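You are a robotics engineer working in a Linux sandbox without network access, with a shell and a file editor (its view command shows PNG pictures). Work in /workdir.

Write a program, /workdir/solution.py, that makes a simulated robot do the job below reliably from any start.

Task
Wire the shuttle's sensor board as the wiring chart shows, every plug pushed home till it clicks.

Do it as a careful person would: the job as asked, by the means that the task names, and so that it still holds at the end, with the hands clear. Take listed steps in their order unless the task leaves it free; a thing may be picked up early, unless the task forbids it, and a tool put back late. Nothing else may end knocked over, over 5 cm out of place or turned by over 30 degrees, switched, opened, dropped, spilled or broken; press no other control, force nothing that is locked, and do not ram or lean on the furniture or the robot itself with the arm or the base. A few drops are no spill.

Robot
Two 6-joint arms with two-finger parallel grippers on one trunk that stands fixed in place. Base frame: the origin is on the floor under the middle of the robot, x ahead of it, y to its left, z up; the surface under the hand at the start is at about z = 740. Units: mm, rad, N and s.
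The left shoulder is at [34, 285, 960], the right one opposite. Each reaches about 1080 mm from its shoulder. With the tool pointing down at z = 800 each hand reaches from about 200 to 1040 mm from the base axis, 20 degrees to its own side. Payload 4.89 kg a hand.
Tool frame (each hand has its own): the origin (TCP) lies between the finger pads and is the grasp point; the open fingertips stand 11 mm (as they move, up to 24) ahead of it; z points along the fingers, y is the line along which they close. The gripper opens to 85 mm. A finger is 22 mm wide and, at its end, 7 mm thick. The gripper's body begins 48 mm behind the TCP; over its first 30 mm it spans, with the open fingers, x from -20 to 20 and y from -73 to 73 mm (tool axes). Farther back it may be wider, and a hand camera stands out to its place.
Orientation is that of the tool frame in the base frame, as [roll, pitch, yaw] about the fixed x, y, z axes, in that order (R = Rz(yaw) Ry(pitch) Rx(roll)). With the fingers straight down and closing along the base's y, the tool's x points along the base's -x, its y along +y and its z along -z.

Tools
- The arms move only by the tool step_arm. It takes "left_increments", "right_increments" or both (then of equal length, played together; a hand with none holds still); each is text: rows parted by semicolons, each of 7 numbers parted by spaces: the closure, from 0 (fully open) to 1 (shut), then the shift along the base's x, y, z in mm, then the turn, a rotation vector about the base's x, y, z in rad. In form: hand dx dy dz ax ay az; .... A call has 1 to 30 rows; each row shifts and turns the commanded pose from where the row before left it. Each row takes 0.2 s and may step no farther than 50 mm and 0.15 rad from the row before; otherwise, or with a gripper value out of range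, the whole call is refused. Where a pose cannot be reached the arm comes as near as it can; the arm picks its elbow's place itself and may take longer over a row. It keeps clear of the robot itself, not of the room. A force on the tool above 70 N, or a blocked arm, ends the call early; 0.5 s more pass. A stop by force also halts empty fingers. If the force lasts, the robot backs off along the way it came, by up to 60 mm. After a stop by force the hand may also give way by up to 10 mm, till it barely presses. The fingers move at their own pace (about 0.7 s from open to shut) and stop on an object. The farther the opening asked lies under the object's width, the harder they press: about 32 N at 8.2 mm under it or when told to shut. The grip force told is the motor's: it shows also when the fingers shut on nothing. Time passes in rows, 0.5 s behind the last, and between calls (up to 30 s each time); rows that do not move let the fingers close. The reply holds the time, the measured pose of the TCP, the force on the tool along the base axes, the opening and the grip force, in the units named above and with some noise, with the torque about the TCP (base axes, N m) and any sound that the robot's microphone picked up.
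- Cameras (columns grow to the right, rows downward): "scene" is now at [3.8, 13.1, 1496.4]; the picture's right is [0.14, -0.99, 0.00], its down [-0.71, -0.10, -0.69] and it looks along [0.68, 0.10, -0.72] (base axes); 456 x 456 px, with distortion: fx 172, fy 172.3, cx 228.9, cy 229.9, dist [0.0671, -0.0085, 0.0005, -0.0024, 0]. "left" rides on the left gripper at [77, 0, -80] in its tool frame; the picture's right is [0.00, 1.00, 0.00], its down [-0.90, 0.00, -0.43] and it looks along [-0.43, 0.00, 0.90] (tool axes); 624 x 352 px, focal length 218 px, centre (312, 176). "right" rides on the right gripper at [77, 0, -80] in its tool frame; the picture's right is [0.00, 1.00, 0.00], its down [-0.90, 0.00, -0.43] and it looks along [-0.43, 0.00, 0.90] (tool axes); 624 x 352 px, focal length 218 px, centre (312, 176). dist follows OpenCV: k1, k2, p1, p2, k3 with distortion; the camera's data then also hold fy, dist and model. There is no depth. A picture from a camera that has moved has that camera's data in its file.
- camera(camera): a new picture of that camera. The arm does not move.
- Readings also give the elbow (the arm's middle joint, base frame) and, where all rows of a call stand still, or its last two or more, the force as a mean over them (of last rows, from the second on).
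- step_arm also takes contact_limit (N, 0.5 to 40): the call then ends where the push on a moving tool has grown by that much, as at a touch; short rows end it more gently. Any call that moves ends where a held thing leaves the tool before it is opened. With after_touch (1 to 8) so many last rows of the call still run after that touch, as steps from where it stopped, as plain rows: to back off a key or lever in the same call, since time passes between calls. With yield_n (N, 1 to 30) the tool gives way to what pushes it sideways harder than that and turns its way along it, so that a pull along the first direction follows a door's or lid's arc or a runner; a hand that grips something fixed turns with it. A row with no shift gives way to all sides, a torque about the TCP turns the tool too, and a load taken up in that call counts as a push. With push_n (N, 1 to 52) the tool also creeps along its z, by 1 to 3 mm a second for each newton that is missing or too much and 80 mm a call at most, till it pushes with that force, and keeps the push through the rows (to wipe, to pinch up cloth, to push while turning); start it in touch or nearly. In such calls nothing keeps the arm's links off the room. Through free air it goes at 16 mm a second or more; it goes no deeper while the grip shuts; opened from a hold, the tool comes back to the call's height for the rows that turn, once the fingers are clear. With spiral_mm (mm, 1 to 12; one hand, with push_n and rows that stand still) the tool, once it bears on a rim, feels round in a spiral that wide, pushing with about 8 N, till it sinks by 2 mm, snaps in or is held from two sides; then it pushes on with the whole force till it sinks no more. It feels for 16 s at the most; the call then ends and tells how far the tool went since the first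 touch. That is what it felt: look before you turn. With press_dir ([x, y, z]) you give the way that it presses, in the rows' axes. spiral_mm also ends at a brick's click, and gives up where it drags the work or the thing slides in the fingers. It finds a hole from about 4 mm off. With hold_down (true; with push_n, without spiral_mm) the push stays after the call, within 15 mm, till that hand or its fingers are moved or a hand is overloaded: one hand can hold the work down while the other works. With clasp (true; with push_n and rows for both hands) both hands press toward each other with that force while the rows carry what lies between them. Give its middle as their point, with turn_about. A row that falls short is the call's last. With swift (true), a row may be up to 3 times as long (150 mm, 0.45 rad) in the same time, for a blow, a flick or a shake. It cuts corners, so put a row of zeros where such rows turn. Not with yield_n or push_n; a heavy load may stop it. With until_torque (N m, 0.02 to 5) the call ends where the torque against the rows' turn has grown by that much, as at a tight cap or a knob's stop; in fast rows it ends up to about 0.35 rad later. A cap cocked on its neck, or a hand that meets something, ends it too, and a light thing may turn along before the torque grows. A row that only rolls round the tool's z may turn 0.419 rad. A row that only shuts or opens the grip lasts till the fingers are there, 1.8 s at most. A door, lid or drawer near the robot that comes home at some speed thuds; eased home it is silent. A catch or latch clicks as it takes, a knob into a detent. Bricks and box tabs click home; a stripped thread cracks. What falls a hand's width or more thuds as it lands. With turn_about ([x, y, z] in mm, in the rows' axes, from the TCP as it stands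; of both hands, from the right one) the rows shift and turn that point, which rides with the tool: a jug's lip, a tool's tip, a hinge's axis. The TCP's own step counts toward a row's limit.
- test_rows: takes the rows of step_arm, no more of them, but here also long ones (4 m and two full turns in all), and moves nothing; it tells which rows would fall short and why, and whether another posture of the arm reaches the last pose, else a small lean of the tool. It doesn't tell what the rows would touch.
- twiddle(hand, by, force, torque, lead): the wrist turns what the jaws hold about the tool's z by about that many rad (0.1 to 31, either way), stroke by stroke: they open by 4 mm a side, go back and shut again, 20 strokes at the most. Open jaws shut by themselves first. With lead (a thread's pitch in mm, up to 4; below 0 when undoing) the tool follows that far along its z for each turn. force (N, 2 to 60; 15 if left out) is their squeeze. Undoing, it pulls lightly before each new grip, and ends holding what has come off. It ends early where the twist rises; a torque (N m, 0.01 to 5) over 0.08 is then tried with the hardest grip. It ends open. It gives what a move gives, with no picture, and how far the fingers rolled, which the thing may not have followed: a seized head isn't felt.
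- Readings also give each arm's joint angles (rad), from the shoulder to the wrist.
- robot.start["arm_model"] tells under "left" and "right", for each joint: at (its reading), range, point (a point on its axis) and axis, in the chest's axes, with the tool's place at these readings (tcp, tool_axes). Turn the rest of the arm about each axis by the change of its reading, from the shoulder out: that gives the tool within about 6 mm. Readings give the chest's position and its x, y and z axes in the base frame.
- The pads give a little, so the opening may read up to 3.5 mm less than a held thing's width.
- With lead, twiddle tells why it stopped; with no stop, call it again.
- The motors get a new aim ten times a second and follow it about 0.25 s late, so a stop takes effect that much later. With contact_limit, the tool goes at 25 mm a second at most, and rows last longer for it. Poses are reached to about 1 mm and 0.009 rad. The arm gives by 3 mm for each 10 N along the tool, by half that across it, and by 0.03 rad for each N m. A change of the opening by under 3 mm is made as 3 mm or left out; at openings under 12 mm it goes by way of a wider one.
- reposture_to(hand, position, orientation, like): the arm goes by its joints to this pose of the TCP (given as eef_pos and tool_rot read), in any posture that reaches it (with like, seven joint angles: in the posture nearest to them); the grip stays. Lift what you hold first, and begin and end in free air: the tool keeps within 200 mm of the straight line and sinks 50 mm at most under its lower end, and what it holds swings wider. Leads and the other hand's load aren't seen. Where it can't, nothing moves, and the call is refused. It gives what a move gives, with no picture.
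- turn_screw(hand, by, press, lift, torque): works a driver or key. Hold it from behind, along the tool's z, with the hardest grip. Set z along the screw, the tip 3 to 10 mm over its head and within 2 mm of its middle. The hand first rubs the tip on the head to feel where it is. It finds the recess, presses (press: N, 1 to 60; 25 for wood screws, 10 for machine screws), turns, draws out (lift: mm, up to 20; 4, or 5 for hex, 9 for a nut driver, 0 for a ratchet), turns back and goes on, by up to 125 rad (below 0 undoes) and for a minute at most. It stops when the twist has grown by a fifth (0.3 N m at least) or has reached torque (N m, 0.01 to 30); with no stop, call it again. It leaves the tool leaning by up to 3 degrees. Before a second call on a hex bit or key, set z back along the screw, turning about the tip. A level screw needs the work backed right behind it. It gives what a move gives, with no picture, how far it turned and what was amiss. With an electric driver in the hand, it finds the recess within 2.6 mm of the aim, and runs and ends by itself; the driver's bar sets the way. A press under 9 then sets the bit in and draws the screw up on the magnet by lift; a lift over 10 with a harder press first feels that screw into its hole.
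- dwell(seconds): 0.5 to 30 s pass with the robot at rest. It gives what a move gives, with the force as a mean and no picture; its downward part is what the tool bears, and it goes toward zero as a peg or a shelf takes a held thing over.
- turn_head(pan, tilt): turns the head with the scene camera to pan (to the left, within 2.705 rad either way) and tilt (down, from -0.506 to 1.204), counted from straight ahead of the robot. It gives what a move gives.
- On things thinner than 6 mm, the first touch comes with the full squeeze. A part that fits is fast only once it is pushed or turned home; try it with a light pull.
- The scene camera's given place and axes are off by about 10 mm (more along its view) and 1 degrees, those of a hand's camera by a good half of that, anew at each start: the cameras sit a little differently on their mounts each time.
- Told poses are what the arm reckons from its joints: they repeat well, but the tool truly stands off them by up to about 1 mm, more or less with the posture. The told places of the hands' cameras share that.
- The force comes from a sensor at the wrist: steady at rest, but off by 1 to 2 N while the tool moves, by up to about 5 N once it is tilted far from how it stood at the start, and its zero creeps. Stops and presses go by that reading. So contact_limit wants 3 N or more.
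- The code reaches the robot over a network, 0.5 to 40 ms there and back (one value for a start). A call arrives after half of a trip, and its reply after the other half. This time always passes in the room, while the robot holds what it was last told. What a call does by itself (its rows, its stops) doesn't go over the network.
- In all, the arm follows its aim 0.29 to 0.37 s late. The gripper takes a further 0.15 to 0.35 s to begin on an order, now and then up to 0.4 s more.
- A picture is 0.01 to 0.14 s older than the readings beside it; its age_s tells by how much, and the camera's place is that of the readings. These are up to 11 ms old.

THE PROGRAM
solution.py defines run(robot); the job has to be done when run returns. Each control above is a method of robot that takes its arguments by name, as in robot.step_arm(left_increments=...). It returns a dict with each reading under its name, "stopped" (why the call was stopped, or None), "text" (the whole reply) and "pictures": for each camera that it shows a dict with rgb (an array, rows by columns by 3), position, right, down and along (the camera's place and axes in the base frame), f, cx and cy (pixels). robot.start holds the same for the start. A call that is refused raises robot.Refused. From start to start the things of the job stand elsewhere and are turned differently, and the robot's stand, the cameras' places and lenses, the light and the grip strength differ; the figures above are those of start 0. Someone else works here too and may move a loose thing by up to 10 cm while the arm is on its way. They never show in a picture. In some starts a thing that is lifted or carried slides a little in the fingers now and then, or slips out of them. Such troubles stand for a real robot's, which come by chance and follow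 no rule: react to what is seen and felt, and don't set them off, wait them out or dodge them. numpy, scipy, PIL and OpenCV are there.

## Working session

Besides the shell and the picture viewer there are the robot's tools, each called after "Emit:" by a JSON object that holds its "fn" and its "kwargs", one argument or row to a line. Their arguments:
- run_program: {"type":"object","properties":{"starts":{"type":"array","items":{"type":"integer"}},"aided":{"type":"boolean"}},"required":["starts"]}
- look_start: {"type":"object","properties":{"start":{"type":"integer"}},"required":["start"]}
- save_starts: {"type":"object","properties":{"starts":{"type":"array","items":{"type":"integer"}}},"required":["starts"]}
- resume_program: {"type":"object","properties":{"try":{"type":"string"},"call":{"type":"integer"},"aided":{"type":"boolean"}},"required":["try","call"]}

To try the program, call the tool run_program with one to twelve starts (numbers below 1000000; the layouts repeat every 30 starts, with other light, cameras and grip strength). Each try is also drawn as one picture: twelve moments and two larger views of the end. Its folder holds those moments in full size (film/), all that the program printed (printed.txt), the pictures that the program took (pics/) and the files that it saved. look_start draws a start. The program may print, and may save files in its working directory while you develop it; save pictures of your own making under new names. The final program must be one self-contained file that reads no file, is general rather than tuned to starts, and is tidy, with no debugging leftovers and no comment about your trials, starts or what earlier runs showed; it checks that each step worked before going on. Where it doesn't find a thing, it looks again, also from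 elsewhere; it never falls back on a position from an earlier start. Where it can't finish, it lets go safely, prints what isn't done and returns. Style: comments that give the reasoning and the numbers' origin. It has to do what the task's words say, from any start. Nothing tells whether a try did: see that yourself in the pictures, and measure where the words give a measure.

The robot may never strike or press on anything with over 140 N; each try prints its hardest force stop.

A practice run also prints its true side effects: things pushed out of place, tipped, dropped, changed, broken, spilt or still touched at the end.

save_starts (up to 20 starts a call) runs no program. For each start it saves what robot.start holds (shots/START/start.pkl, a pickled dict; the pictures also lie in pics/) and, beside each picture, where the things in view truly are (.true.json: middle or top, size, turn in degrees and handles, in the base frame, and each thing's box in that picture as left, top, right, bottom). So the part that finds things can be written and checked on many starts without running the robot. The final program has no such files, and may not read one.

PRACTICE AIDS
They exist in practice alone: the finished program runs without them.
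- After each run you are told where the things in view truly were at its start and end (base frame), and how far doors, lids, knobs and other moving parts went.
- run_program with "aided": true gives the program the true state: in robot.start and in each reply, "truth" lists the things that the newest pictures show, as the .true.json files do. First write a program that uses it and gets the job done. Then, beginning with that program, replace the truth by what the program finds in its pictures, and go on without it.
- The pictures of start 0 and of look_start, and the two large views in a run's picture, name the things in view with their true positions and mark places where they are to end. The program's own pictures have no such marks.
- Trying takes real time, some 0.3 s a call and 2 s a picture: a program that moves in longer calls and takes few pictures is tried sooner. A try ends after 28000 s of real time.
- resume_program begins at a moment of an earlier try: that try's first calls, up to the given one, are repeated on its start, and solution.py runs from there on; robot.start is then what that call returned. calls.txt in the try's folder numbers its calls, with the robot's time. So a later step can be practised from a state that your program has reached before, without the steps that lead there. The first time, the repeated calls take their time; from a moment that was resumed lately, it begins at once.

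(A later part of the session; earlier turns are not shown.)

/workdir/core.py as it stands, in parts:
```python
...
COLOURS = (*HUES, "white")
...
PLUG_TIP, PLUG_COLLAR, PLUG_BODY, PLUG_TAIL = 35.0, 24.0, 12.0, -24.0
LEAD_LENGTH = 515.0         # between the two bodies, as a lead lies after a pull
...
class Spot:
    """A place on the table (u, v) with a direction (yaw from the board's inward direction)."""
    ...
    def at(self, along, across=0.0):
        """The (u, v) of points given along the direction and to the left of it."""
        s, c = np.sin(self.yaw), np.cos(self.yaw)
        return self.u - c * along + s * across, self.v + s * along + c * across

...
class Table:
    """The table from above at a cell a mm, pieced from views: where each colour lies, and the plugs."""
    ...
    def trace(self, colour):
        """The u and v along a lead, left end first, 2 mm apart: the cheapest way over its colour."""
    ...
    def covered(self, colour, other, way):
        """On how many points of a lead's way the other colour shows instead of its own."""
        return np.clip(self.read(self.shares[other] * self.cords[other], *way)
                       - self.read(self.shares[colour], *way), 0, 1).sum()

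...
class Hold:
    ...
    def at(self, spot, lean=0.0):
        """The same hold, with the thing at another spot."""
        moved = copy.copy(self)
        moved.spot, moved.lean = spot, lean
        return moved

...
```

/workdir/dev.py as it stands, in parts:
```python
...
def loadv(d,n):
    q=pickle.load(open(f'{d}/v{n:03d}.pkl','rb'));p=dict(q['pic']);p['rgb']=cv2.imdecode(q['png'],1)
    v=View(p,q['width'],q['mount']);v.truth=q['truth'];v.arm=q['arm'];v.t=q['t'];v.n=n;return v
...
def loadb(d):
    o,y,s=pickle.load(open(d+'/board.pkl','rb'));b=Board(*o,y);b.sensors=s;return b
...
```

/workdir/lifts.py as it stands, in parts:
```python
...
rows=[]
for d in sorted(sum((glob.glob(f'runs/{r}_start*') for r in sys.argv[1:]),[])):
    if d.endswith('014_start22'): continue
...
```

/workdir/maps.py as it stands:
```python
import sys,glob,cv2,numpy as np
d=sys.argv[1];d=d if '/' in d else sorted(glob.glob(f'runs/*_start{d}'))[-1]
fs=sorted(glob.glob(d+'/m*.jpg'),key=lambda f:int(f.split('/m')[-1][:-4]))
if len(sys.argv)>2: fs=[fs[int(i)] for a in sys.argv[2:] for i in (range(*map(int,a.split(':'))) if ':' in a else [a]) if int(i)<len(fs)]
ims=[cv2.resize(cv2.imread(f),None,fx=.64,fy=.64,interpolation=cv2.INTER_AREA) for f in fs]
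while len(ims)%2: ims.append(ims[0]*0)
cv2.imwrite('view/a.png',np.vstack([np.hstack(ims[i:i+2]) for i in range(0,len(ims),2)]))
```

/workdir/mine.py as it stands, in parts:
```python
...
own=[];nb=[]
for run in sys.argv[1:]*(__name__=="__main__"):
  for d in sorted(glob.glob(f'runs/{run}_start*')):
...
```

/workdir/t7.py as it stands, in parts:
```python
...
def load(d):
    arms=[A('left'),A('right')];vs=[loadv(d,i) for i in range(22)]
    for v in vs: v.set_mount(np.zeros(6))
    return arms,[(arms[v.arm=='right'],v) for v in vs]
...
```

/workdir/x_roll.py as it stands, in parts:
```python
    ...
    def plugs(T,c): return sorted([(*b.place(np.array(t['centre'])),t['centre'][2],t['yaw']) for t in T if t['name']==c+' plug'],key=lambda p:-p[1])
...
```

View /workdir/view/a.png

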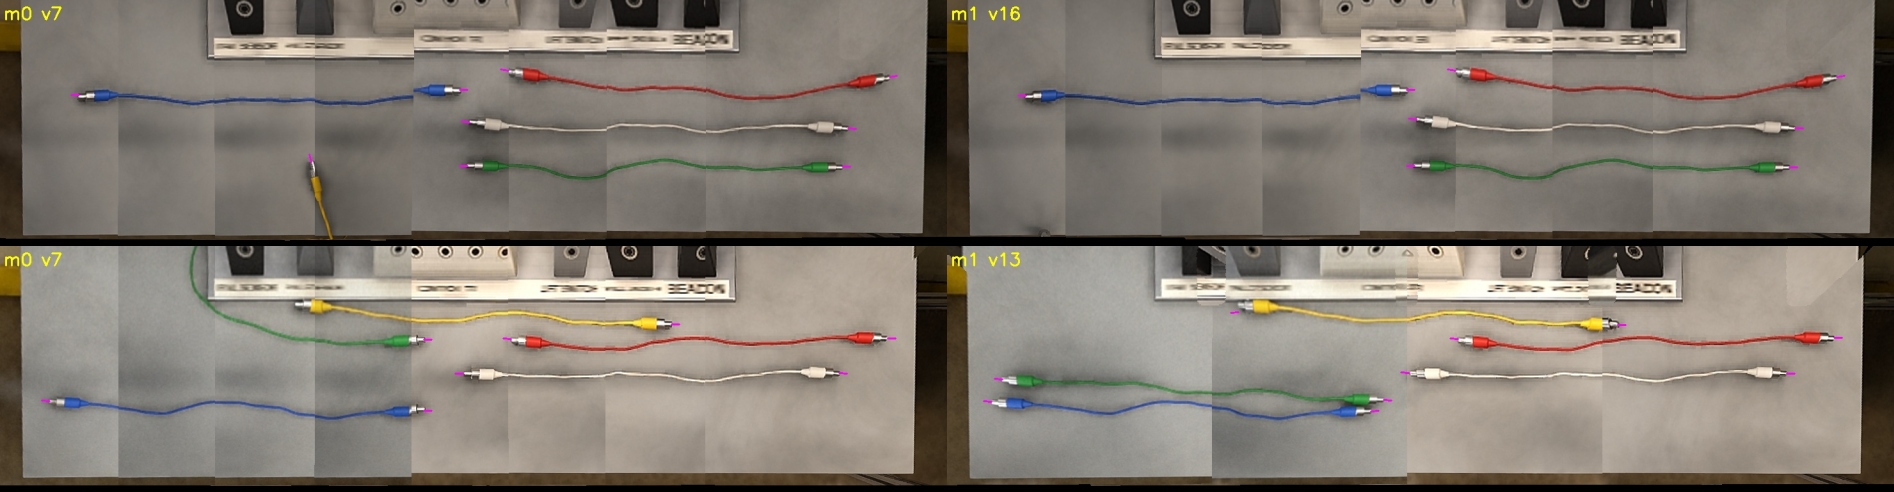

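```bash
cd /workdir && cat t2.py; python3 - <<'E'
import cv2,numpy as np,pickle
fm=pickle.load(open('first_maps.pkl','rb'))
print({k:v for k,v in sorted(fm.items())}.keys(), fm[16])
ims=[]
for k in (16,17,23,26,21,25,5,24,27,14,22,18):
    p=fm[k]
    p=p if p.endswith('.jpg') else p+'/m00.jpg'
    im=cv2.imread(p)[:,250:1250].copy()
    cv2.putText(im,str(k),(5,40),0,1.2,(0,255,255),3)
    ims.append(cv2.resize(im,None,fx=.62,fy=.62,interpolation=cv2.INTER_AREA))
cv2.imwrite('view/a.png',np.vstack([np.hstack(ims[i:i+3]) for i in range(0,len(ims),3)]))
E
```

```text
import sys,time
import dev
from dev import *
import core
core.dbg=lambda *a:print('  ',*a);core.dbg_table=lambda t:None
Spot.__repr__=lambda s:f'({s.u:.0f},{s.v:.0f},{s.yaw:.2f})'
Hold.__repr__=lambda s:f'{"plug" if s.on_plug else "cord"}{s.spot}/d{s.depth:.1f}r{s.lean:.2f}'
class Done(Exception):pass
for st in sys.argv[1:]:
    st,_,mp=st.partition(':');d=rundir(st) if '/' not in st else st;b=loadb(d)
    ns=[int(l.split()[1][1:]) for l in open(d+'/log.txt') if ' map ' in l]
    n=ns[int(mp or 0)];views=[loadv(d,i) for i in range(n-3 if len(ns)<2 or n-([ns[0]-8 if ns[0]>26 else ns[0]-4]+ns)[int(mp or 0)]<8 else n-7,n+1)]
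    class R: start=pickle.load(open('shots/0/start.pkl','rb'))
    J=Wiring(R);J.board=b;J.leads=[Lead(c,p,b.sensors[k]) for p,(c,k) in zip(b.ports,[("yellow", 1), ("green", 2), ("blue", 0), ("red", 4), ("white", 3)])]
    t=time.time();J.edges=Table(b,views).edges();T=Table(b,views,J.edges);J.whole_table=lambda:T
    print(st,J.edges)
    def take(plans,firm=False):
        print('   TAKE',[(a.name,l.colour,h) for a,(l,h) in plans.items()])
        for a,(l,h) in plans.items():
            for i in range(n+1,n+3):
                try: v=loadv(d,i)
                except: continue
                if np.linalg.norm(v.tcp-h.pose(b,back=80)[:3])<25: a.look=lambda v=v:v;J.check_hold(a,l,h)
        return {a:h for a,(l,h) in plans.items()}
    def carry(h,g,l,sway=0): print('   CARRY',list(g.values()),l,sway,[J.lean_needed(x,[a]) for a,x in g.items()]);raise Done
    def sweep(s): print('   SWEEP',s);raise Done
    J.take,J.carry,J.sweep=take,carry,sweep;J.arm_for=lambda *p:J.arms[0]
    try:J.lay_out()
    except Done:pass
dict_keys([0, 1, 2, 3, 4, 5, 6, 7, 8, 9, 10, 11, 12, 13, 14, 15, 16, 17, 18, 19, 20, 21, 22, 23, 24, 25, 26, 27, 28, 29]) runs/027_start46/m00.jpg
```

View /workdir/view/a.png

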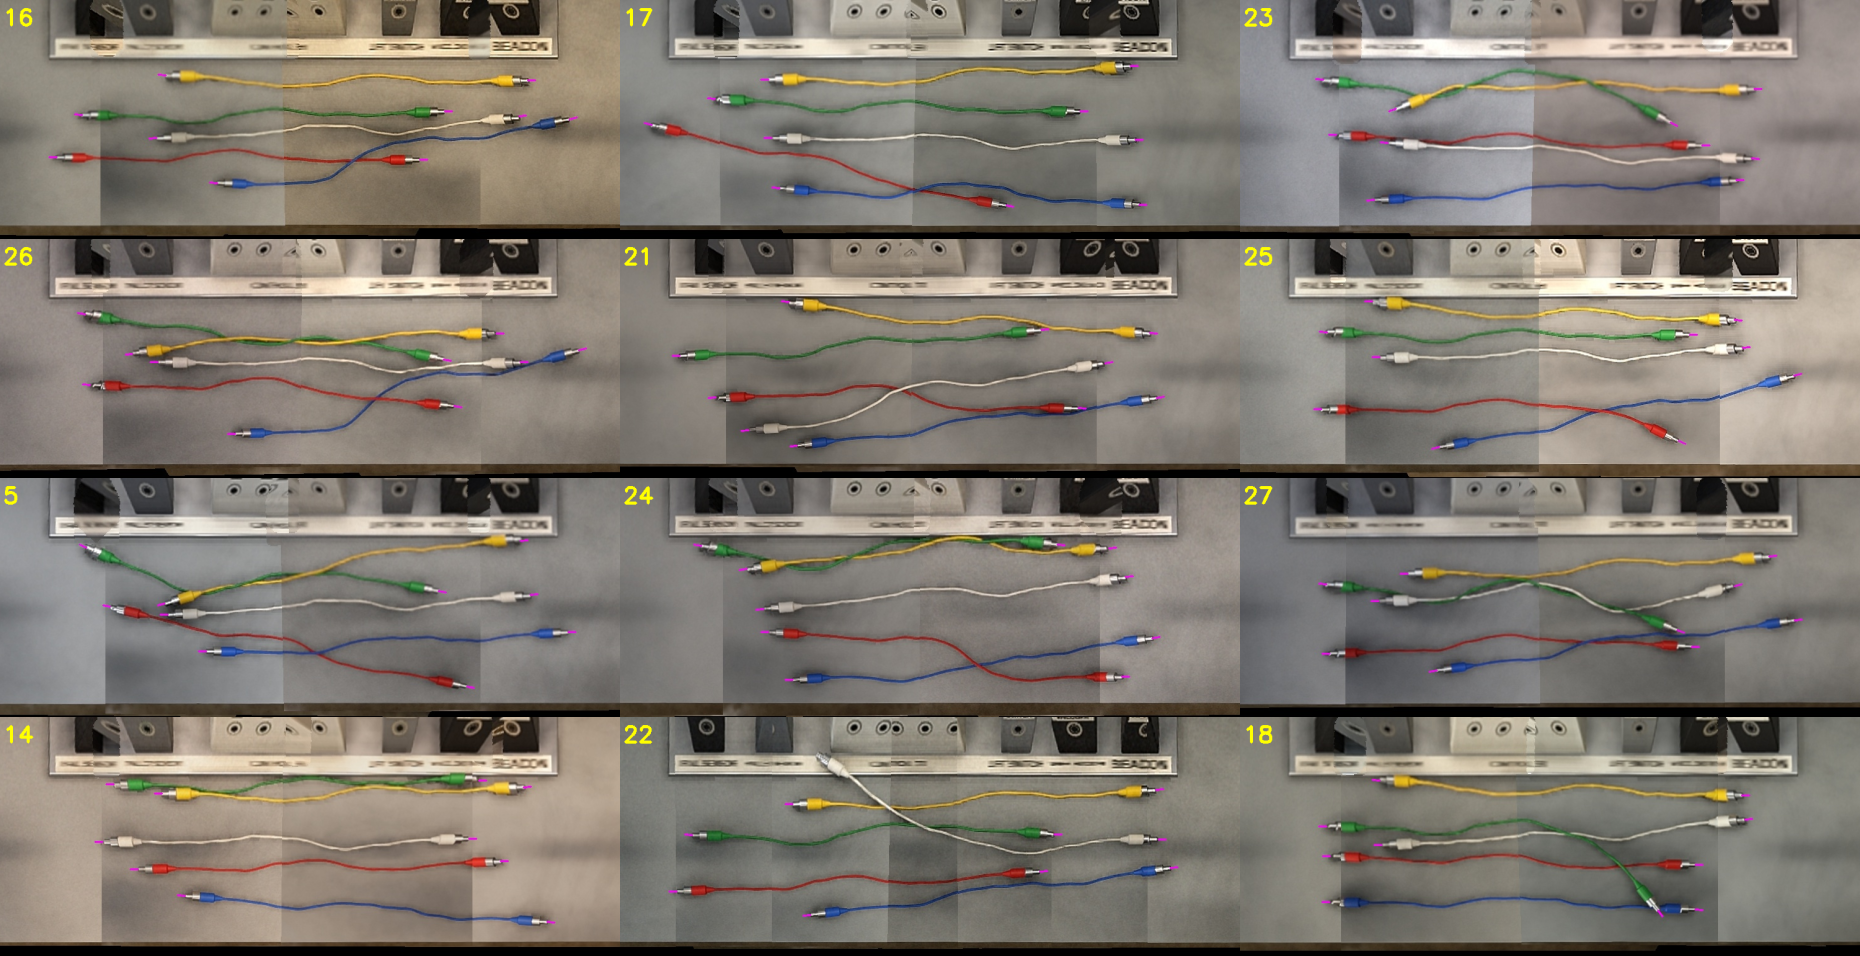

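```bash
cd /workdir && grep -E '^# v[0-9]+ (covers|carried|pull|loosen|lift)' runs/027_start53/log.txt | cut -c1-170 | head -16; python3 maps.py runs/027_start53 0:8
```

```text
# v26 covers {'yg': 12.0, 'gy': 1.1} movers {'blue!': 32}
# v28 carried [(141,582,1.59), (129,67,-1.55)]  None [15.7, 15.2]
# v32 covers {'yg': 11.6, 'gy': 1.1} movers {}
# v32 pull apart ['green', 'yellow']
# v34 carried [(82,589,1.57), (87,-667,-1.57)]  None [15.7, 15.7]
# v38 covers {} movers {'yellow!': None, 'green!': 3}
# v40 carried [(87,482,1.59), (75,-33,-1.55)]  None [15.7, 16.0]
# v44 covers {} movers {'yellow!': None}
# v44 loosen yellow (91,-150,1.71)
# v45 carried [(120,-80,1.70)]  None [15.7]
# v49 covers {} movers {'yellow': 34}
# v51 carried [(213,542,1.57), (213,27,-1.57)]  None [15.7, 15.7]
# v55 covers {} movers {'red': -10}
# v57 carried [(95,-135,1.57), (95,-650,-1.57)]  None [15.7, 15.7]
# v65 covers {} movers {'white!!!': 18}
# v67 carried [(147,-138,1.57), (147,-653,-1.57)]  None [16.0, 15.7]
```

View /workdir/view/a.png

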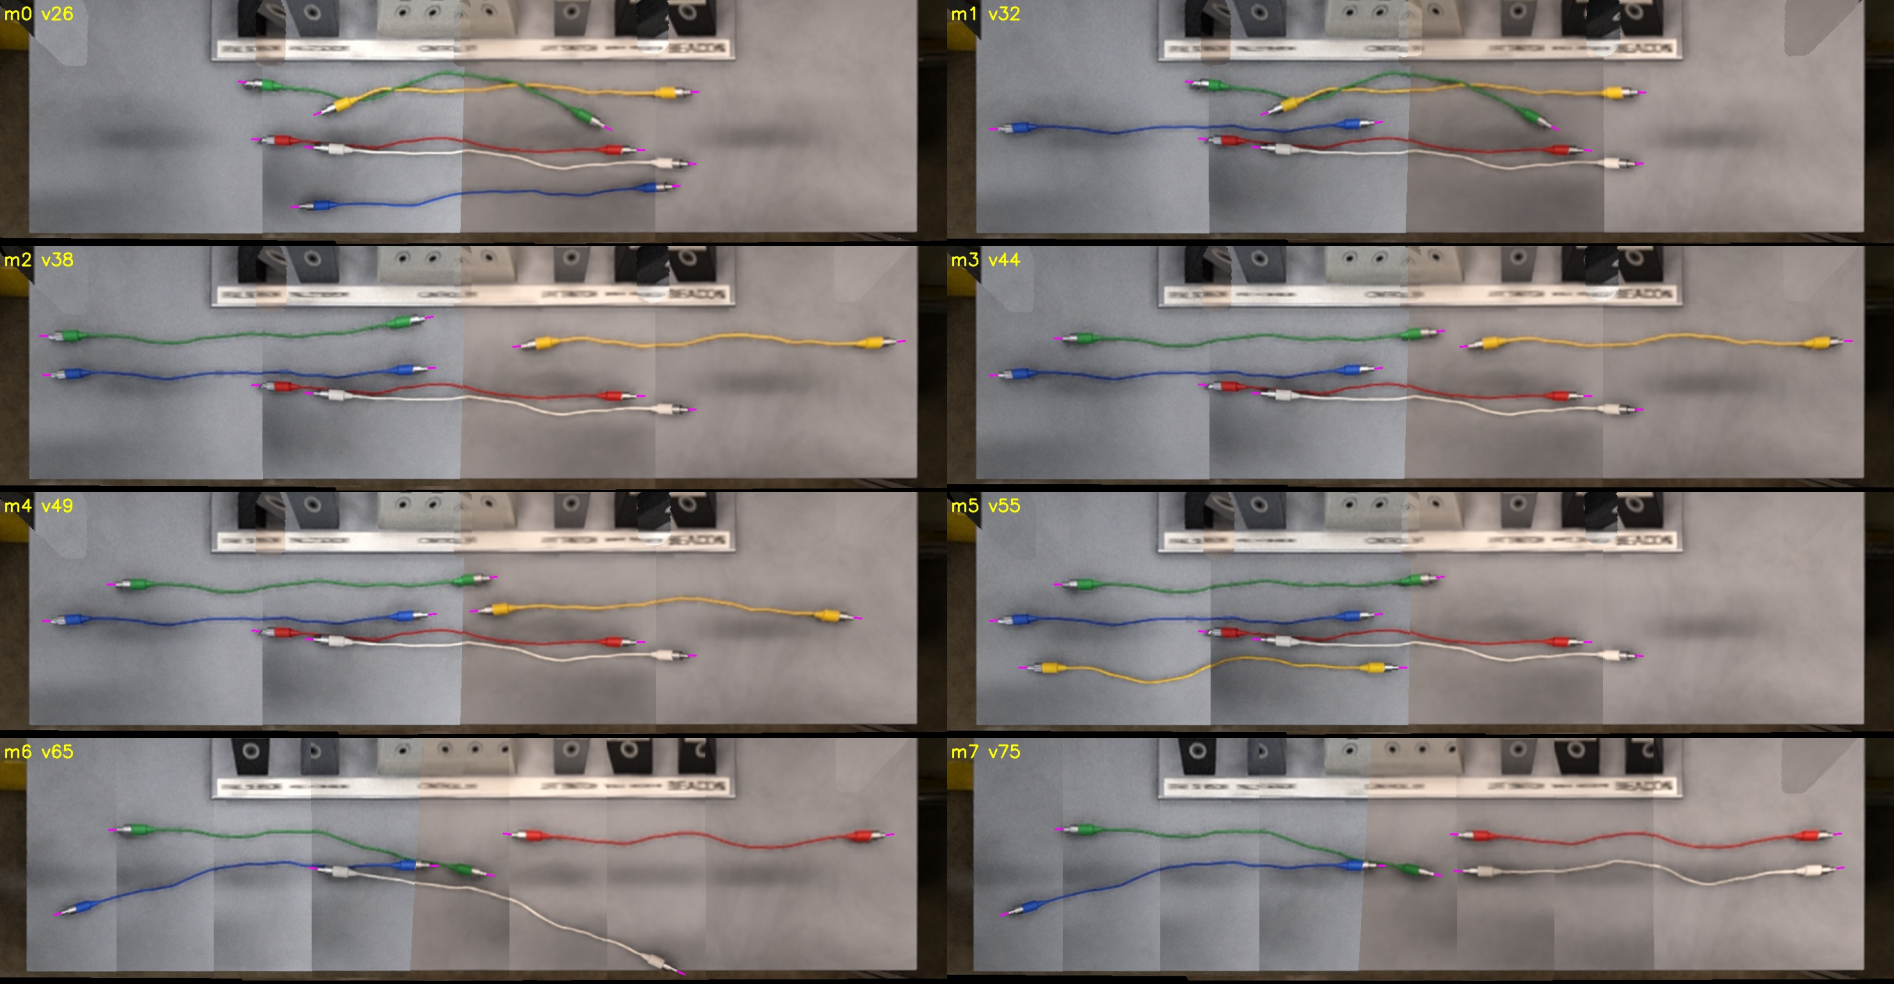

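```bash
cd /workdir && cat mine2.py; cat dev.py; nproc; free -g | head -2; ls -d runs/02[0-7]_* | wc -l
```

```text
import sys,glob,re,numpy as np,collections
from mine import parse
rows=[]
for run in sys.argv[1:]:
  for d in sorted(glob.glob(f'runs/{run}_start*')):
    try: L=[l for l in open(d+'/log.txt') if l.startswith('#')]
    except: continue
    if len(L)>3000: continue
    prev=None;ev=[];col=None;holds=[];hist=collections.defaultdict(str);cols=[]
    for l in L:
        if ' connect ' in l or ' both ' in l: break
        if ' take ' in l: col=l.split()[3][0];holds.append(l.split('->')[1].strip());cols.append(col)
        if ' carried ' in l: ev.append(l)
        if 'GRIP' in l: ev.append('G')
        if 'pull apart' in l or 'lift off' in l: ev.append('P')
        if 'loosen' in l: ev.append('L')
        if ' map ' in l:
            m=parse(l);k=int(l.split()[3])
            car=[e for e in ev if len(e)>1]
            if prev and car:
                g=[tuple(map(float,p)) for p in re.findall(r'\((-?\d+),(-?\d+),(-?[\d.]+)\)',car[-1])]
                cord=any('cord' in h for h in holds[-len(g):])
                tag='P' if 'P' in ev else ('l' if cord else 'L') if 'L' in ev else 'c' if cord else '.'
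                if tag=='.':
                    dis=max(abs(m[col][i][0]-g[i][0]) for i in range(2)) if len(m[col])==2 else 999
                    rows.append((dis,d[5:],k,col,hist[col]))
                for c in set(cols): hist[c]+=tag
            prev=m;ev=[];holds=[];cols=[]
for name,f in (('first',lambda h:h==''),('only clean',lambda h:h and set(h)=={'.'}),('cord before',lambda h:'c' in h or 'l' in h),('L/P only',lambda h:set(h)-{'.'} and not('c' in h or 'l' in h))):
    x=[r[0] for r in rows if f(r[4])];print(name,len(x),np.histogram(x,[0,5,10,20,30,50,80,150,1000])[0])
for r in sorted(rows,reverse=True)[:18]: print(r)
from core import *
import pickle,glob,json
np.set_printoptions(precision=3,suppress=True,linewidth=200)
def rundir(s,run=None):
    return sorted(glob.glob(f'runs/{run or "*"}_start{s}'))[-1]
def loadv(d,n):
    q=pickle.load(open(f'{d}/v{n:03d}.pkl','rb'));p=dict(q['pic']);p['rgb']=cv2.imdecode(q['png'],1)
    v=View(p,q['width'],q['mount']);v.truth=q['truth'];v.arm=q['arm'];v.t=q['t'];v.n=n;return v
def save(rgb,name='a'): cv2.imwrite(f'view/{name}.png',np.ascontiguousarray(rgb[...,::-1]))
def tile(ims,cols):
    ims=list(ims)
    while len(ims)%cols: ims.append(ims[0]*0)
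    return np.vstack([np.hstack(ims[i:i+cols]) for i in range(0,len(ims),cols)])
def loadb(d):
    o,y,s=pickle.load(open(d+'/board.pkl','rb'));b=Board(*o,y);b.sensors=s;return b
def loadall(d):
    return [loadv(d,i) for i in range(len(glob.glob(d+'/v*.pkl')))]
STARTS=(0,1,5,11,19,22,12,24)
def truth_plugs(truth,b):
    leads={t['name'].split()[0]:np.array(t['corners']) for t in truth if 'lead' in t['name']}
    o=[]
    for t in truth:
        if 'plug' not in t['name']: continue
        c=np.array(t['centre']);k=t['name'].split()[0]
        if k not in leads: continue
        e=leads[k];dd=c-e[np.linalg.norm(e-c,axis=1).argmin()];dd/=np.linalg.norm(dd)
        o.append((k,Spot(*b.place(c-5*dd),np.arctan2(dd[1],dd[0])-b.yaw),c[2]))
    return o
PAL=dict(red=(255,40,40),yellow=(255,220,0),green=(0,200,0),blue=(60,90,255),white=(255,255,255))
def draw(T):
    im=np.zeros(T.U.shape+(3,),np.float32)+40*T.seen[...,None]+30*T.bare[...,None]
    for k,s in T.shares.items(): im+=s[...,None]*np.array(PAL[k])*.75
    im=np.clip(im,0,255).astype(np.uint8)
    for k,ps in T.plugs.items():
        for p in ps:
            P=lambda a:(int(round(p.at(a)[1]-T.V[0,0])),int(round(p.at(a)[0]-T.U[0,0])))
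            cv2.line(im,P(0),P(35),(255,0,255),1);cv2.circle(im,P(0),2,(0,0,0),-1)
    return np.ascontiguousarray(im[:,::-1])
2
               total        used        free      shared  buff/cache   available
Mem:               3           0           3           0           0           3
55
```

```bash
cd /workdir && cat > mine3.py <<'E'
# builds traces.pkl: for each lay-out map of the given runs the traces, plugs, and the log lines up to the next map
import sys,os
os.environ['OMP_NUM_THREADS']='1';os.environ['OPENBLAS_NUM_THREADS']='1'
from dev import *
import multiprocessing as mp
cv2.setNumThreads(1)
def one(d):
    try:
        L=[l.strip() for l in open(d+'/log.txt') if l.startswith('#')]
        b=loadb(d);out=[];edges=None
        last=None
        for i,l in enumerate(L):
            if ' both ' in l or ' connect ' in l: break
            if ' map ' in l:
                if i+1<len(L) and ' both ' in L[i+1]: break
                n=int(l.split()[1][1:]);prev=int(L[i-1].split()[1][1:])
                k=8 if n-prev>=8 and out else 4
                views=[loadv(d,j) for j in range(n-k+1,n+1)]
                edges=edges or Table(b,views).edges()
                T=Table(b,views,edges)
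                ways={c:T.trace(c) for c in COLOURS if T.cords[c].any()}
                cov={(u,lo):T.covered(lo,u,ways[lo]) for u in ways for lo in ways if u!=lo}
                out.append(dict(d=d,m=int(l.split()[3]),views=(n-k+1,n),ways=ways,plugs={c:[(p.u,p.v,p.yaw) for p in ps] for c,ps in T.plugs.items()},cov=cov,log=[],edges=edges,origin=b.origin))
                if len(out)>16: break
            elif out: out[-1]['log'].append(l)
        return out
    except Exception as e:
        print(d,repr(e));return []
if __name__=='__main__':
    ds=[d for r in sys.argv[2:] for d in sorted(glob.glob(f'runs/{r}_start*'))]
    with mp.Pool(2) as p: R=p.map(one,ds,1)
    pickle.dump(R,open(sys.argv[1],'wb'));print(sum(map(len,R)))
E
ls runs | cut -c1-3 | sort | uniq -c | tr '\n' ' '; cp core.py /tmp/core_v7.py; time python3 mine3.py traces.pkl 021 022 023 024 026 027
```

```text
      1 002       1 004       1 005       1 006       1 007       3 008       8 009       3 010       7 011       1 012       1 013       7 014      12 015       1 016       1 017       1 018      10 019      12 020       1 021       1 022       1 023      12 024       4 025      12 026      12 027       1 028       1 029       1 030       1 031       1 032       1 033       1 034       1 035 
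Still running in the background as job /tmp/bash_jobs.1000/57a3df0e8eca (pid 9118).
```

```bash
cd /workdir && cat /tmp/bash_jobs.1000/57a3df0e8eca/stdout | tail -3; cat > mine4.py <<'E'
import pickle,sys,numpy as np,re
from scipy.spatial.distance import cdist
R=pickle.load(open(sys.argv[1] if len(sys.argv)>1 else 'traces.pkl','rb'))
def body(p): 
    a=np.arange(-14,36,3.);return np.c_[p[0]-np.cos(p[2])*a,p[1]+np.sin(p[2])*a]
rows=[]
for run in R:
    for a,b in zip(run,run[1:]):
        log=a['log'];txt=' '.join(log)
        if 'loosen' in txt or 'pull apart' in txt or 'lift off' in txt or 'carried' not in txt: continue
        c=[l.split()[3] for l in log if ' take ' in l][-1]
        if len(a['plugs'][c])<2: continue
        for o in a['ways']:
            if o==c or len(a['plugs'][o])<2: continue
            wc,wo=a['ways'][c].T,a['ways'][o].T
            pc=np.vstack([body(p) for p in a['plugs'][c]]);po=np.vstack([body(p) for p in a['plugs'][o]])
            d_cc=cdist(wc,wo).min();d_theirplug=cdist(wc,po).min();d_myplug=cdist(pc,wo).min()
            wn=b['ways'].get(c);d_after=cdist(wn.T,wo).min() if wn is not None else 0
            disp=max(abs(p[0]-q[0]) for p,q in zip(a['plugs'][o],b['plugs'][o])) if len(b['plugs'][o])==2 else 999
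            rows.append((disp,d_cc,d_theirplug,d_myplug,d_after,a['cov'][c,o],a['cov'][o,c],a['d'][5:],a['m'],c,o))
A=np.array([r[:7] for r in rows]);bins=[0,5,10,20,40,80,150,1000];print(bins)
disp,cc,tp,mp,af,over,under=A.T
def h(n,m): print(f'{n:42s}',m.sum(),np.histogram(disp[m],bins)[0])
h('over it',over>1)
x=over<=1
h('their plug <13 from my cord',x&(tp<13))
h('their plug 13-20',x&(tp>=13)&(tp<20))
x=x&(tp>=13)
h('my plug <13 from their cord',x&(mp<13))
h('my plug 13-22',x&(mp>=13)&(mp<22))
h('my plug 22-30',x&(mp>=22)&(mp<30))
x=x&(mp>=22)
h('cords <7',x&(cc<7));h('cords 7-14',x&(cc>=7)&(cc<14))
x=x&(cc>=14)
for lo,hi in ((0,8),(8,15),(15,25),(25,40),(40,999)): h(f'laid {lo}-{hi} from it',x&(af>=lo)&(af<hi))
for r in sorted(rows,reverse=True)[:32]: print(*[round(v) if isinstance(v,(float,np.floating)) else v for v in r])
E
python3 mine4.py
```

```text
      1 002       1 004       1 005       1 006       1 007       3 008       8 009       3 010       7 011       1 012       1 013       7 014      12 015       1 016       1 017       1 018      10 019      12 020       1 021       1 022       1 023      12 024       4 025      12 026      12 027       1 028       1 029       1 030       1 031       1 032       1 033       1 034       1 035 runs/023_start198 FileNotFoundError(2, 'No such file or directory')
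415
[0, 5, 10, 20, 40, 80, 150, 1000]
over it                                    38 [24  2  4  4  3  0  1]
their plug <13 from my cord                18 [10  2  2  2  1  1  0]
their plug 13-20                           20 [17  0  0  1  1  1  0]
my plug <13 from their cord                22 [14  0  2  2  2  1  1]
my plug 13-22                              28 [16  0  2  4  5  0  1]
my plug 22-30                              41 [36  1  0  2  2  0  0]
cords <7                                   4 [4 0 0 0 0 0 0]
cords 7-14                                 5 [5 0 0 0 0 0 0]
laid 0-8 from it                           5 [1 0 1 2 0 0 1]
laid 8-15 from it                          7 [4 0 2 1 0 0 0]
laid 15-25 from it                         32 [29  0  2  1  0  0  0]
laid 25-40 from it                         140 [135   2   1   0   2   0   0]
laid 40-999 from it                        750 [735   2   1   4   4   1   3]
999 114 84 91 8 0 0 027_start43 4 blue white
999 74 75 74 207 0 0 027_start55 3 red green
999 60 25 76 178 0 0 027_start56 15 white yellow
999 37 55 39 205 0 0 027_start53 5 red yellow
999 22 69 20 99 0 0 026_start82 5 blue white
999 14 22 9 42 0 0 026_start44 4 yellow blue
999 1 24 56 43 2 0 027_start47 0 blue red
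104 26 17 38 55 0 0 024_start52 2 green yellow
95 6 8 18 88 0 0 027_start53 5 red white
90 13 31 12 57 0 0 024_start36 0 red blue
74 42 67 99 33 0 0 024_start57 0 blue white
72 40 36 41 80 0 0 024_start52 5 red yellow
71 19 38 19 41 0 0 027_start46 8 white green
68 72 79 66 108 0 0 027_start53 5 red green
64 18 26 20 208 0 0 027_start53 5 red blue
64 0 59 41 79 4 0 027_start55 0 red blue
62 28 20 28 223 0 0 026_start39 3 yellow red
61 1 37 41 81 3 0 027_start138 2 green white
60 26 34 7 134 0 0 026_start35 15 green blue
57 22 27 23 90 0 0 024_start40 7 blue yellow
55 28 44 20 26 0 0 024_start38 1 green red
52 74 77 76 28 0 0 026_start42 0 red green
51 25 12 46 44 0 0 027_start55 4 blue white
50 0 23 51 28 2 0 027_start46 0 blue red
45 23 22 21 34 0 0 026_start108 8 green white
43 22 42 19 18 0 0 024_start52 5 red white
42 19 35 12 42 0 0 024_start38 3 red green
40 215 180 180 6 0 0 026_start35 10 green red
39 20 33 20 141 0 0 026_start108 7 blue green
38 78 80 83 60 0 0 024_start52 2 green red
36 20 10 108 32 0 0 024_start57 0 blue green
36 163 134 137 47 0 0 026_start35 10 green white
```

```bash
cd /workdir && cat > plan1.py <<'E'
import pickle,sys,heapq,time,itertools
from dev import *
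from scipy.spatial.distance import cdist
R=pickle.load(open('traces.pkl','rb'))
N=41
def line(a,b):
    t=np.linspace(-PLUG_TIP,LEAD_LENGTH+PLUG_TIP,N)[:,None]/LEAD_LENGTH
    return np.array(a)+t*(np.array(b)-a)
def course(way,plugs):
    w=way.T
    if len(plugs)==2:
        tips=[Spot(*p).at(PLUG_TIP) for p in plugs];w=np.vstack([tips[0],w,tips[1]])
    s=np.r_[0,np.cumsum(np.linalg.norm(np.diff(w,axis=0),axis=1))]
    return np.array([np.interp(np.linspace(0,s[-1],N),s,x) for x in w.T]).T
def mats(P):
    d=np.array([cdist(p,P.reshape(-1,2)).min(0).reshape(len(P),N) for p in P]).transpose(1,0,2) # [a,b,k]: point k of a to b
    gap=d.min(2);grip=d[:,:,[2,3,-4,-3]].min(2)
    return gap,grip
def model(P,front):
    gap,grip=mats(P)
    contact=0.01+np.maximum(np.interp(grip,[18,28,42],[.4,.12,0]),np.interp(gap,[10,24],[.35,0]))
    clash=np.interp(gap,[8,16],[.15,0])+np.interp(grip,[14,24],[.1,0])
    fall=0.5*np.exp(-(front-P[:,:,0].max(1))/45)
    chain=0.5*np.exp(-gap/45)
    return contact,clash,fall,chain,gap,grip
BASE=.002
def movecost(M,p,q,others):
    contact,clash,fall,chain,*_=M
    others=np.array(others)
    c=chain[np.ix_(others,others)].copy();np.fill_diagonal(c,0)
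    danger=fall[others]+c@fall[others]+0.01
    return BASE+contact[p,others]@danger+contact[q][...,others]@danger+clash[q][...,others].sum(-1)+fall[q]*(0.02+contact[q][...,others].sum(-1))
LANES={'yellow':[(145,575),(185,60)],'blue':[(60,535),(95,20)],'green':[(205,-60),(165,-575)],'white':[(150,-60),(112,-575)],'red':[(95,-135),(60,-650)]}
if 'old' in sys.argv: LANES={'yellow':[(185,575),(185,60)],'blue':[(95,535),(95,20)],'green':[(205,-60),(205,-575)],'white':[(150,-60),(150,-575)],'red':[(95,-135),(95,-650)]}
def plan(a,verbose=False):
    cs=list(a['ways']);y0=a['origin'][1];front,right,left=a['edges'];n=len(cs)
    slots=[((u,v+515),(u+s,v)) for u in np.arange(76,250,11) for s in (-60,-30,0,30,60) for v in np.linspace(right+60,left-575,7) if 76<=u+s<250 and v+y0<140 and v+515+y0>-140]
    P=np.array([course(a['ways'][c],a['plugs'][c]) for c in cs]+[line(*LANES[c]) for c in cs]+[line(*s) for s in slots])
    t=time.time();M=model(P,front);t1=time.time()-t
    gap,grip=M[4:];Q=np.arange(len(P))
    blocks=(M[1][n:2*n]>0.0)|(M[0][n:2*n]>0.15)
    sig=(blocks.T@(2**np.arange(n)));sig[:2*n]=-1-np.arange(2*n)
    under={i:[j for j in range(n) if j!=i and a['cov'][cs[j],cs[i]]>1 and a['cov'][cs[j],cs[i]]>a['cov'][cs[i],cs[j]]] for i in range(n)}
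    groups=[np.flatnonzero(sig==s) for s in set(sig[2*n:])]
    beam=[(0.,tuple(range(n)),[])];best=(np.inf,None);ex=0
    for depth in range(11):
        nxt={}
        for cost,st,moves in beam:
            for i in range(n):
                if st[i]==n+i or any(st[j]==j for j in under[i]): continue
                ex+=1
                c=cost+movecost(M,st[i],Q,st[:i]+st[i+1:])
                for q in [n+i]+[g[c[g].argmin()] for g in groups]:
                    s2=st[:i]+(q,)+st[i+1:];key=tuple(sig[list(s2)])
                    if c[q]<nxt.get(key,(best[0],))[0]: nxt[key]=(c[q],s2,moves+[(i,q,c[q]-cost)])
        def h(e):
            st=e[1];todo=[i for i in range(n) if st[i]!=n+i]
            return e[0]+2*BASE*len(todo)+BASE*sum(blocks[i,st[j]] for i in todo for j in todo if i!=j)+sum(M[2][st[i]]*.05 for i in todo)
        for e in nxt.values():
            if e[1]==tuple(range(n,2*n)) and e[0]<best[0]: best=(e[0],e[2])
        beam=sorted([e for e in nxt.values() if e[0]<best[0]],key=h)[:W]
    d=lambda q:'lane' if q<2*n else '(%d,%d|%d)'%(slots[q-2*n][0][0],slots[q-2*n][1][0],slots[q-2*n][0][1])
    return best[0],' '.join(f'{cs[i][0]}{d(q)}:{c*100:.1f}' for i,q,c in best[1]),t1,time.time()-t
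def executed(run):
    tot=0;s=''
    for a,b in zip(run,run[1:]):
        txt=' '.join(a['log'])
        if 'loosen' in txt or 'pull apart' in txt or 'lift off' in txt or 'carried' not in txt: s+='- ';continue
        c=[l.split()[3] for l in a['log'] if ' take ' in l][-1]
        import re
        g=[tuple(map(float,p[:2])) for p in re.findall(r'\((-?\d+),(-?\d+),(-?[\d.]+)\)',[l for l in a['log'] if 'carried' in l][-1])]
        cs=list(a['ways']);P=np.array([course(a['ways'][k],a['plugs'][k]) for k in cs]+[line(*g)])
        x=movecost(model(P,a['edges'][0]),cs.index(c),len(cs),[i for i in range(len(cs)) if cs[i]!=c]);tot+=x;s+=f'{c[0]}:{x*100:.1f} '
    return tot,s
W=60
if __name__=='__main__':
    seen=set();T=[]
    for run in R[::-1]:
        if not run: continue
        k=int(run[0]['d'].split('start')[1])%30
        if k in seen: continue
        seen.add(k);e=executed(run);p=plan(run[0]);T.append((e[0],p[0]))
        print(k,f'done {e[0]*100:.1f} [{e[1]}]\n     plan {p[0]*100:.1f} {p[1]} {p[2]:.1f} {p[3]:.1f}s',flush=True)
    print(np.mean(T,0),np.median(T,0))
E
timeout 560 python3 plan1.py
```

```text
14 done 9.4 [b:1.0 r:1.0 - w:1.0 - y:2.9 b:1.0 - g:2.5 ]
     plan 5.1 b(98,98|593):0.9 rlane:0.5 wlane:0.4 ylane:1.7 glane:0.8 blane:0.6 1.0 1.7sTraceback (most recent call last):
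  File "/workdir/plan1.py", line 82, in <module>
    seen.add(k);e=executed(run);p=plan(run[0]);T.append((e[0],p[0]))
                                  ~~~~^^^^^^^^
  File "/workdir/plan1.py", line 63, in plan
    return best[0],' '.join(f'{cs[i][0]}{d(q)}:{c*100:.1f}' for i,q,c in best[1]),t1,time.time()-t
                                                                         ~~~~^^^
TypeError: 'NoneType' object is not iterable
```

```bash
cd /workdir && sed -i 's/for q in \[n+i\]+\[g\[c\[g\].argmin()\] for g in groups\]:/for q in [n+i]+[g[c[g].argmin()] for g in groups if st[i]==i]:/; s/^W=60/W=200/' plan1.py && timeout 560 python3 plan1.py
```

```text
14 done 9.4 [b:1.0 r:1.0 - w:1.0 - y:2.9 b:1.0 - g:2.5 ]
     plan 5.1 b(98,98|593):0.9 rlane:0.5 wlane:0.4 ylane:1.7 glane:0.8 blane:0.6 1.1 2.5s
26 done 73.9 [r:7.9 y:10.6 - g:10.2 - - r:24.3 - - - - - - - - w:20.9 ]
     plan 21.9 r(175,175|467):7.9 b(219,219|-158):2.7 w(164,164|-158):2.6 y(131,131|467):2.5 g(219,219|467):1.4 blane:0.9 rlane:0.6 ylane:1.7 wlane:0.7 glane:0.8 0.7 1.8s
25 done 19.7 [r:11.0 w:1.0 g:1.2 r:3.3 b:2.2 w:0.8 - - - - - - - - - - ]
     plan 20.7 wlane:2.3 y(120,150|594):2.5 g(76,76|469):2.1 rlane:11.0 b(164,194|594):0.7 glane:0.9 blane:0.6 ylane:0.7 0.9 1.9s
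24 done 13.7 [r:6.3 b:0.5 - g:0.9 y:0.8 r:0.9 b:1.2 w:0.9 y:0.8 b:0.6 y:0.7 ]
     plan 13.0 w(98,98|-157):1.2 y(98,128|594):2.1 wlane:1.3 rlane:6.2 b(142,172|594):0.5 glane:0.6 blane:0.5 ylane:0.6 1.0 2.1s
23 done 20.0 [b:2.5 - g:0.7 - y:2.2 r:5.9 w:4.0 g:3.5 b:0.6 w:0.6 ]
     plan 11.6 y(120,120|594):3.5 g(76,76|-32):1.2 b(76,76|594):0.9 w(120,120|-32):2.2 r(164,164|594):0.6 glane:0.8 wlane:0.6 rlane:0.5 ylane:0.7 blane:0.6 0.7 1.9s
21 done 40.1 [w:8.2 b:1.9 g:2.3 y:1.4 r:2.4 y:3.3 g:3.0 y:6.9 - y:7.2 b:0.7 y:2.8 - - - - ]
     plan 19.6 w(142,112|-157):8.2 b(175,145|-157):4.6 r(208,208|-32):0.8 g(98,128|468):1.6 ylane:1.0 rlane:0.6 blane:1.1 glane:0.9 wlane:0.7 0.7 1.9s
20 done 17.6 [r:9.3 b:1.0 w:1.0 g:0.8 r:0.7 y:0.8 b:1.9 g:1.2 b:0.9 ]
     plan 19.5 g(76,106|593):2.6 wlane:2.4 y(120,150|593):2.5 rlane:9.1 b(164,194|593):0.7 glane:0.9 blane:0.6 ylane:0.7 1.0 2.3s
17 done 16.2 [b:10.7 w:1.5 y:0.8 b:0.5 g:1.9 b:0.7 ]
     plan 17.1 g(131,131|-158):2.1 b(109,109|469):10.5 rlane:0.8 w(153,153|469):0.6 glane:0.8 wlane:0.6 ylane:1.0 blane:0.7 0.7 1.9s
16 done 43.5 [b:4.8 r:4.6 g:3.8 r:3.5 - g:1.8 g:2.4 r:1.2 w:4.6 - y:3.1 b:10.7 w:3.1 ]
     plan 11.7 b(230,230|594):4.8 y(76,76|468):0.9 rlane:1.8 glane:1.9 wlane:0.8 ylane:1.0 blane:0.6 0.8 1.9s
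13 done 15.8 [b:1.9 r:3.6 y:1.9 r:1.3 b:2.7 - - w:1.2 y:1.1 b:1.1 g:1.1 ]
     plan 12.2 b(131,131|-158):1.7 y(87,117|593):2.2 g(76,76|-158):0.7 blane:1.2 r(120,120|-158):3.0 w(142,142|467):0.4 glane:0.8 rlane:0.5 wlane:0.6 ylane:1.1 1.1 2.4s
18 done 17.8 [- b:1.2 g:7.7 r:3.0 b:3.4 y:1.1 w:1.4 ]
     plan 16.5 g(98,98|594):10.8 r(186,186|-158):1.0 wlane:0.8 b(142,142|594):0.5 y(186,186|594):0.7 rlane:0.5 glane:0.8 blane:0.6 ylane:0.7 1.1 2.4s
22 done 20.4 [b:5.4 w:4.1 y:0.8 r:1.5 w:1.4 g:4.7 y:1.6 b:0.8 ]
     plan 13.1 b(241,241|-150):2.8 w(186,156|473):3.6 y(76,76|473):1.2 r(76,76|-150):0.8 glane:1.2 wlane:1.1 ylane:1.1 blane:0.6 rlane:0.6 0.8 2.1s
15 done 18.0 [g:8.6 w:1.3 y:1.3 r:1.8 y:1.3 b:0.6 g:0.9 w:2.4 - ]
     plan 12.6 b(142,142|-159):1.7 r(186,186|593):3.2 g(186,186|-159):3.0 y(76,76|467):0.6 w(98,128|593):0.6 rlane:0.5 ylane:0.9 blane:0.6 wlane:0.7 glane:0.8 1.1 2.5s
12 done 18.2 [r:5.1 - y:3.9 g:2.7 - - - - r:3.4 w:1.0 b:0.6 g:0.9 b:0.7 - ]
     plan 7.7 g(109,109|593):1.4 wlane:1.2 b(153,153|593):1.0 rlane:0.7 y(197,197|593):1.1 glane:0.9 blane:0.6 ylane:0.7 0.7 2.0s
9 done 9.9 [w:1.2 g:1.9 r:2.8 y:1.4 b:0.6 g:1.1 r:0.9 - ]
     plan 8.5 wlane:1.2 b(120,150|593):1.5 r(186,186|-160):0.6 y(164,194|593):1.7 g(76,76|467):0.7 rlane:0.5 glane:0.9 blane:0.7 ylane:0.8 1.1 2.4s
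7 done 13.3 [r:6.1 w:1.8 g:1.2 r:1.0 y:1.0 b:0.6 g:0.8 b:0.7 - ]
     plan 13.1 wlane:1.9 g(87,117|594):1.3 y(131,161|594):1.2 rlane:6.0 blane:0.8 ylane:0.6 glane:1.2 0.9 1.9s
5 done 26.8 [b:11.8 - - - y:1.8 b:3.6 w:1.1 r:0.6 y:0.8 b:1.0 g:0.9 - g:1.8 r:0.6 w:0.7 g:2.1 ]
     plan 24.0 b(197,197|-158):11.8 r(219,219|468):2.5 w(153,123|-158):1.8 ylane:3.2 g(98,128|468):1.2 rlane:0.6 blane:0.9 glane:1.4 wlane:0.6 0.7 1.9s
4 done 12.7 [w:1.5 y:6.2 g:1.8 r:1.1 g:1.4 b:0.8 - ]
     plan 6.6 r(186,186|592):1.1 glane:1.9 blane:0.8 wlane:0.8 y(109,139|592):0.7 rlane:0.6 ylane:0.7 1.0 2.5s
3 done 10.0 [g:4.1 w:1.2 r:1.0 y:1.3 g:1.6 b:0.8 - ]
     plan 7.6 b(87,87|-158):1.0 w(98,158|467):1.1 r(175,175|-158):0.6 g(131,131|-158):0.7 ylane:1.1 blane:0.6 rlane:0.7 glane:0.9 wlane:0.8 0.8 2.1s
2 done 10.4 [g:3.6 r:1.2 w:1.1 b:1.6 g:0.8 y:1.3 b:0.8 - ]
     plan 8.3 r(120,90|-158):1.2 w(120,150|467):0.7 b(164,164|-158):0.5 g(208,208|-158):1.9 ylane:0.9 blane:0.6 rlane:0.6 wlane:1.0 glane:0.8 0.8 2.1s
29 done 7.1 [w:2.5 g:1.6 b:0.9 r:0.5 y:0.8 g:0.9 - ]
     plan 7.9 b(241,241|-158):1.3 g(76,106|467):1.2 rlane:1.5 wlane:0.7 glane:1.2 ylane:1.3 blane:0.6 0.8 2.0s
28 done 19.9 [r:6.9 g:3.7 y:0.9 r:1.5 b:2.4 g:1.1 y:1.5 b:1.0 w:0.9 - ]
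     plan 14.6 r(87,117|593):6.9 b(197,197|593):1.4 glane:1.9 wlane:0.8 y(153,153|593):1.4 rlane:0.9 blane:0.6 ylane:0.7 0.7 1.8s
27 done 64.7 [b:9.1 - w:1.7 y:2.9 y:20.7 y:5.7 y:4.8 y:5.0 r:0.7 g:2.9 y:6.8 b:2.7 y:1.8 - ]
     plan 23.5 b(241,241|-33):8.3 w(164,164|593):7.3 g(142,142|-33):2.8 y(120,120|593):1.1 blane:1.2 rlane:0.5 glane:0.8 wlane:0.6 ylane:1.0 0.8 2.0s
19 done 36.7 [- y:6.8 b:14.9 g:1.1 - g:2.3 b:3.5 y:1.2 r:4.2 g:0.8 - w:1.8 - ]
     plan 29.4 r(120,120|467):16.9 y(142,112|-159):8.0 b(164,164|467):0.5 glane:1.0 rlane:0.7 blane:0.6 ylane:0.7 wlane:1.1 0.7 1.8s
11 done 19.9 [y:5.4 r:5.8 y:2.0 b:1.5 w:2.1 r:0.5 r:0.9 - - g:1.5 - ]
     plan 12.0 b(219,219|-157):4.3 r(197,167|-31):2.6 wlane:1.4 ylane:1.6 rlane:0.6 blane:0.5 glane:0.9 1.1 2.2s
10 done 26.4 [- - w:9.4 g:2.7 y:0.8 r:4.9 y:3.0 b:2.3 y:1.6 g:0.9 b:0.8 - ]
     plan 18.7 b(76,76|-32):7.6 w(153,153|-157):4.5 r(197,197|-157):0.7 g(109,139|593):1.7 y(153,183|593):1.0 blane:0.6 rlane:0.5 wlane:0.5 glane:0.8 ylane:0.7 0.9 2.3s
8 done 12.0 [- g:4.1 w:1.2 r:3.0 y:1.1 b:0.5 g:1.4 w:0.8 - ]
     plan 14.4 b(76,76|-157):3.7 g(98,98|593):4.9 w(142,142|593):0.9 r(120,120|-157):0.4 y(186,186|593):1.1 glane:0.8 blane:0.6 rlane:0.6 wlane:0.6 ylane:0.7 1.0 2.4s
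6 done 23.9 [r:11.5 w:2.8 - - - g:2.5 b:1.4 y:1.6 r:0.9 b:1.0 - w:0.8 - - - w:1.4 ]
     plan 23.7 r(76,106|593):11.7 w(120,150|593):6.4 b(142,112|-156):0.5 y(164,194|593):1.5 glane:0.9 rlane:0.7 blane:0.6 wlane:0.7 ylane:0.7 1.1 2.2s
1 done 19.5 [- y:2.2 w:1.3 r:6.4 g:3.7 w:1.5 b:4.5 - ]
     plan 11.9 g(142,142|-155):4.4 blane:0.8 w(98,128|472):2.9 r(186,186|-155):0.8 ylane:0.8 rlane:0.5 glane:0.8 wlane:0.8 1.0 2.3s
0 done 8.3 [w:2.5 g:1.2 b:2.5 r:0.4 g:0.8 y:0.8 - ]
     plan 7.4 g(120,120|593):1.3 blane:3.0 rlane:0.9 wlane:0.4 glane:0.9 ylane:0.9 1.0 2.4s
[0.222 0.145] [0.181 0.13 ]
```

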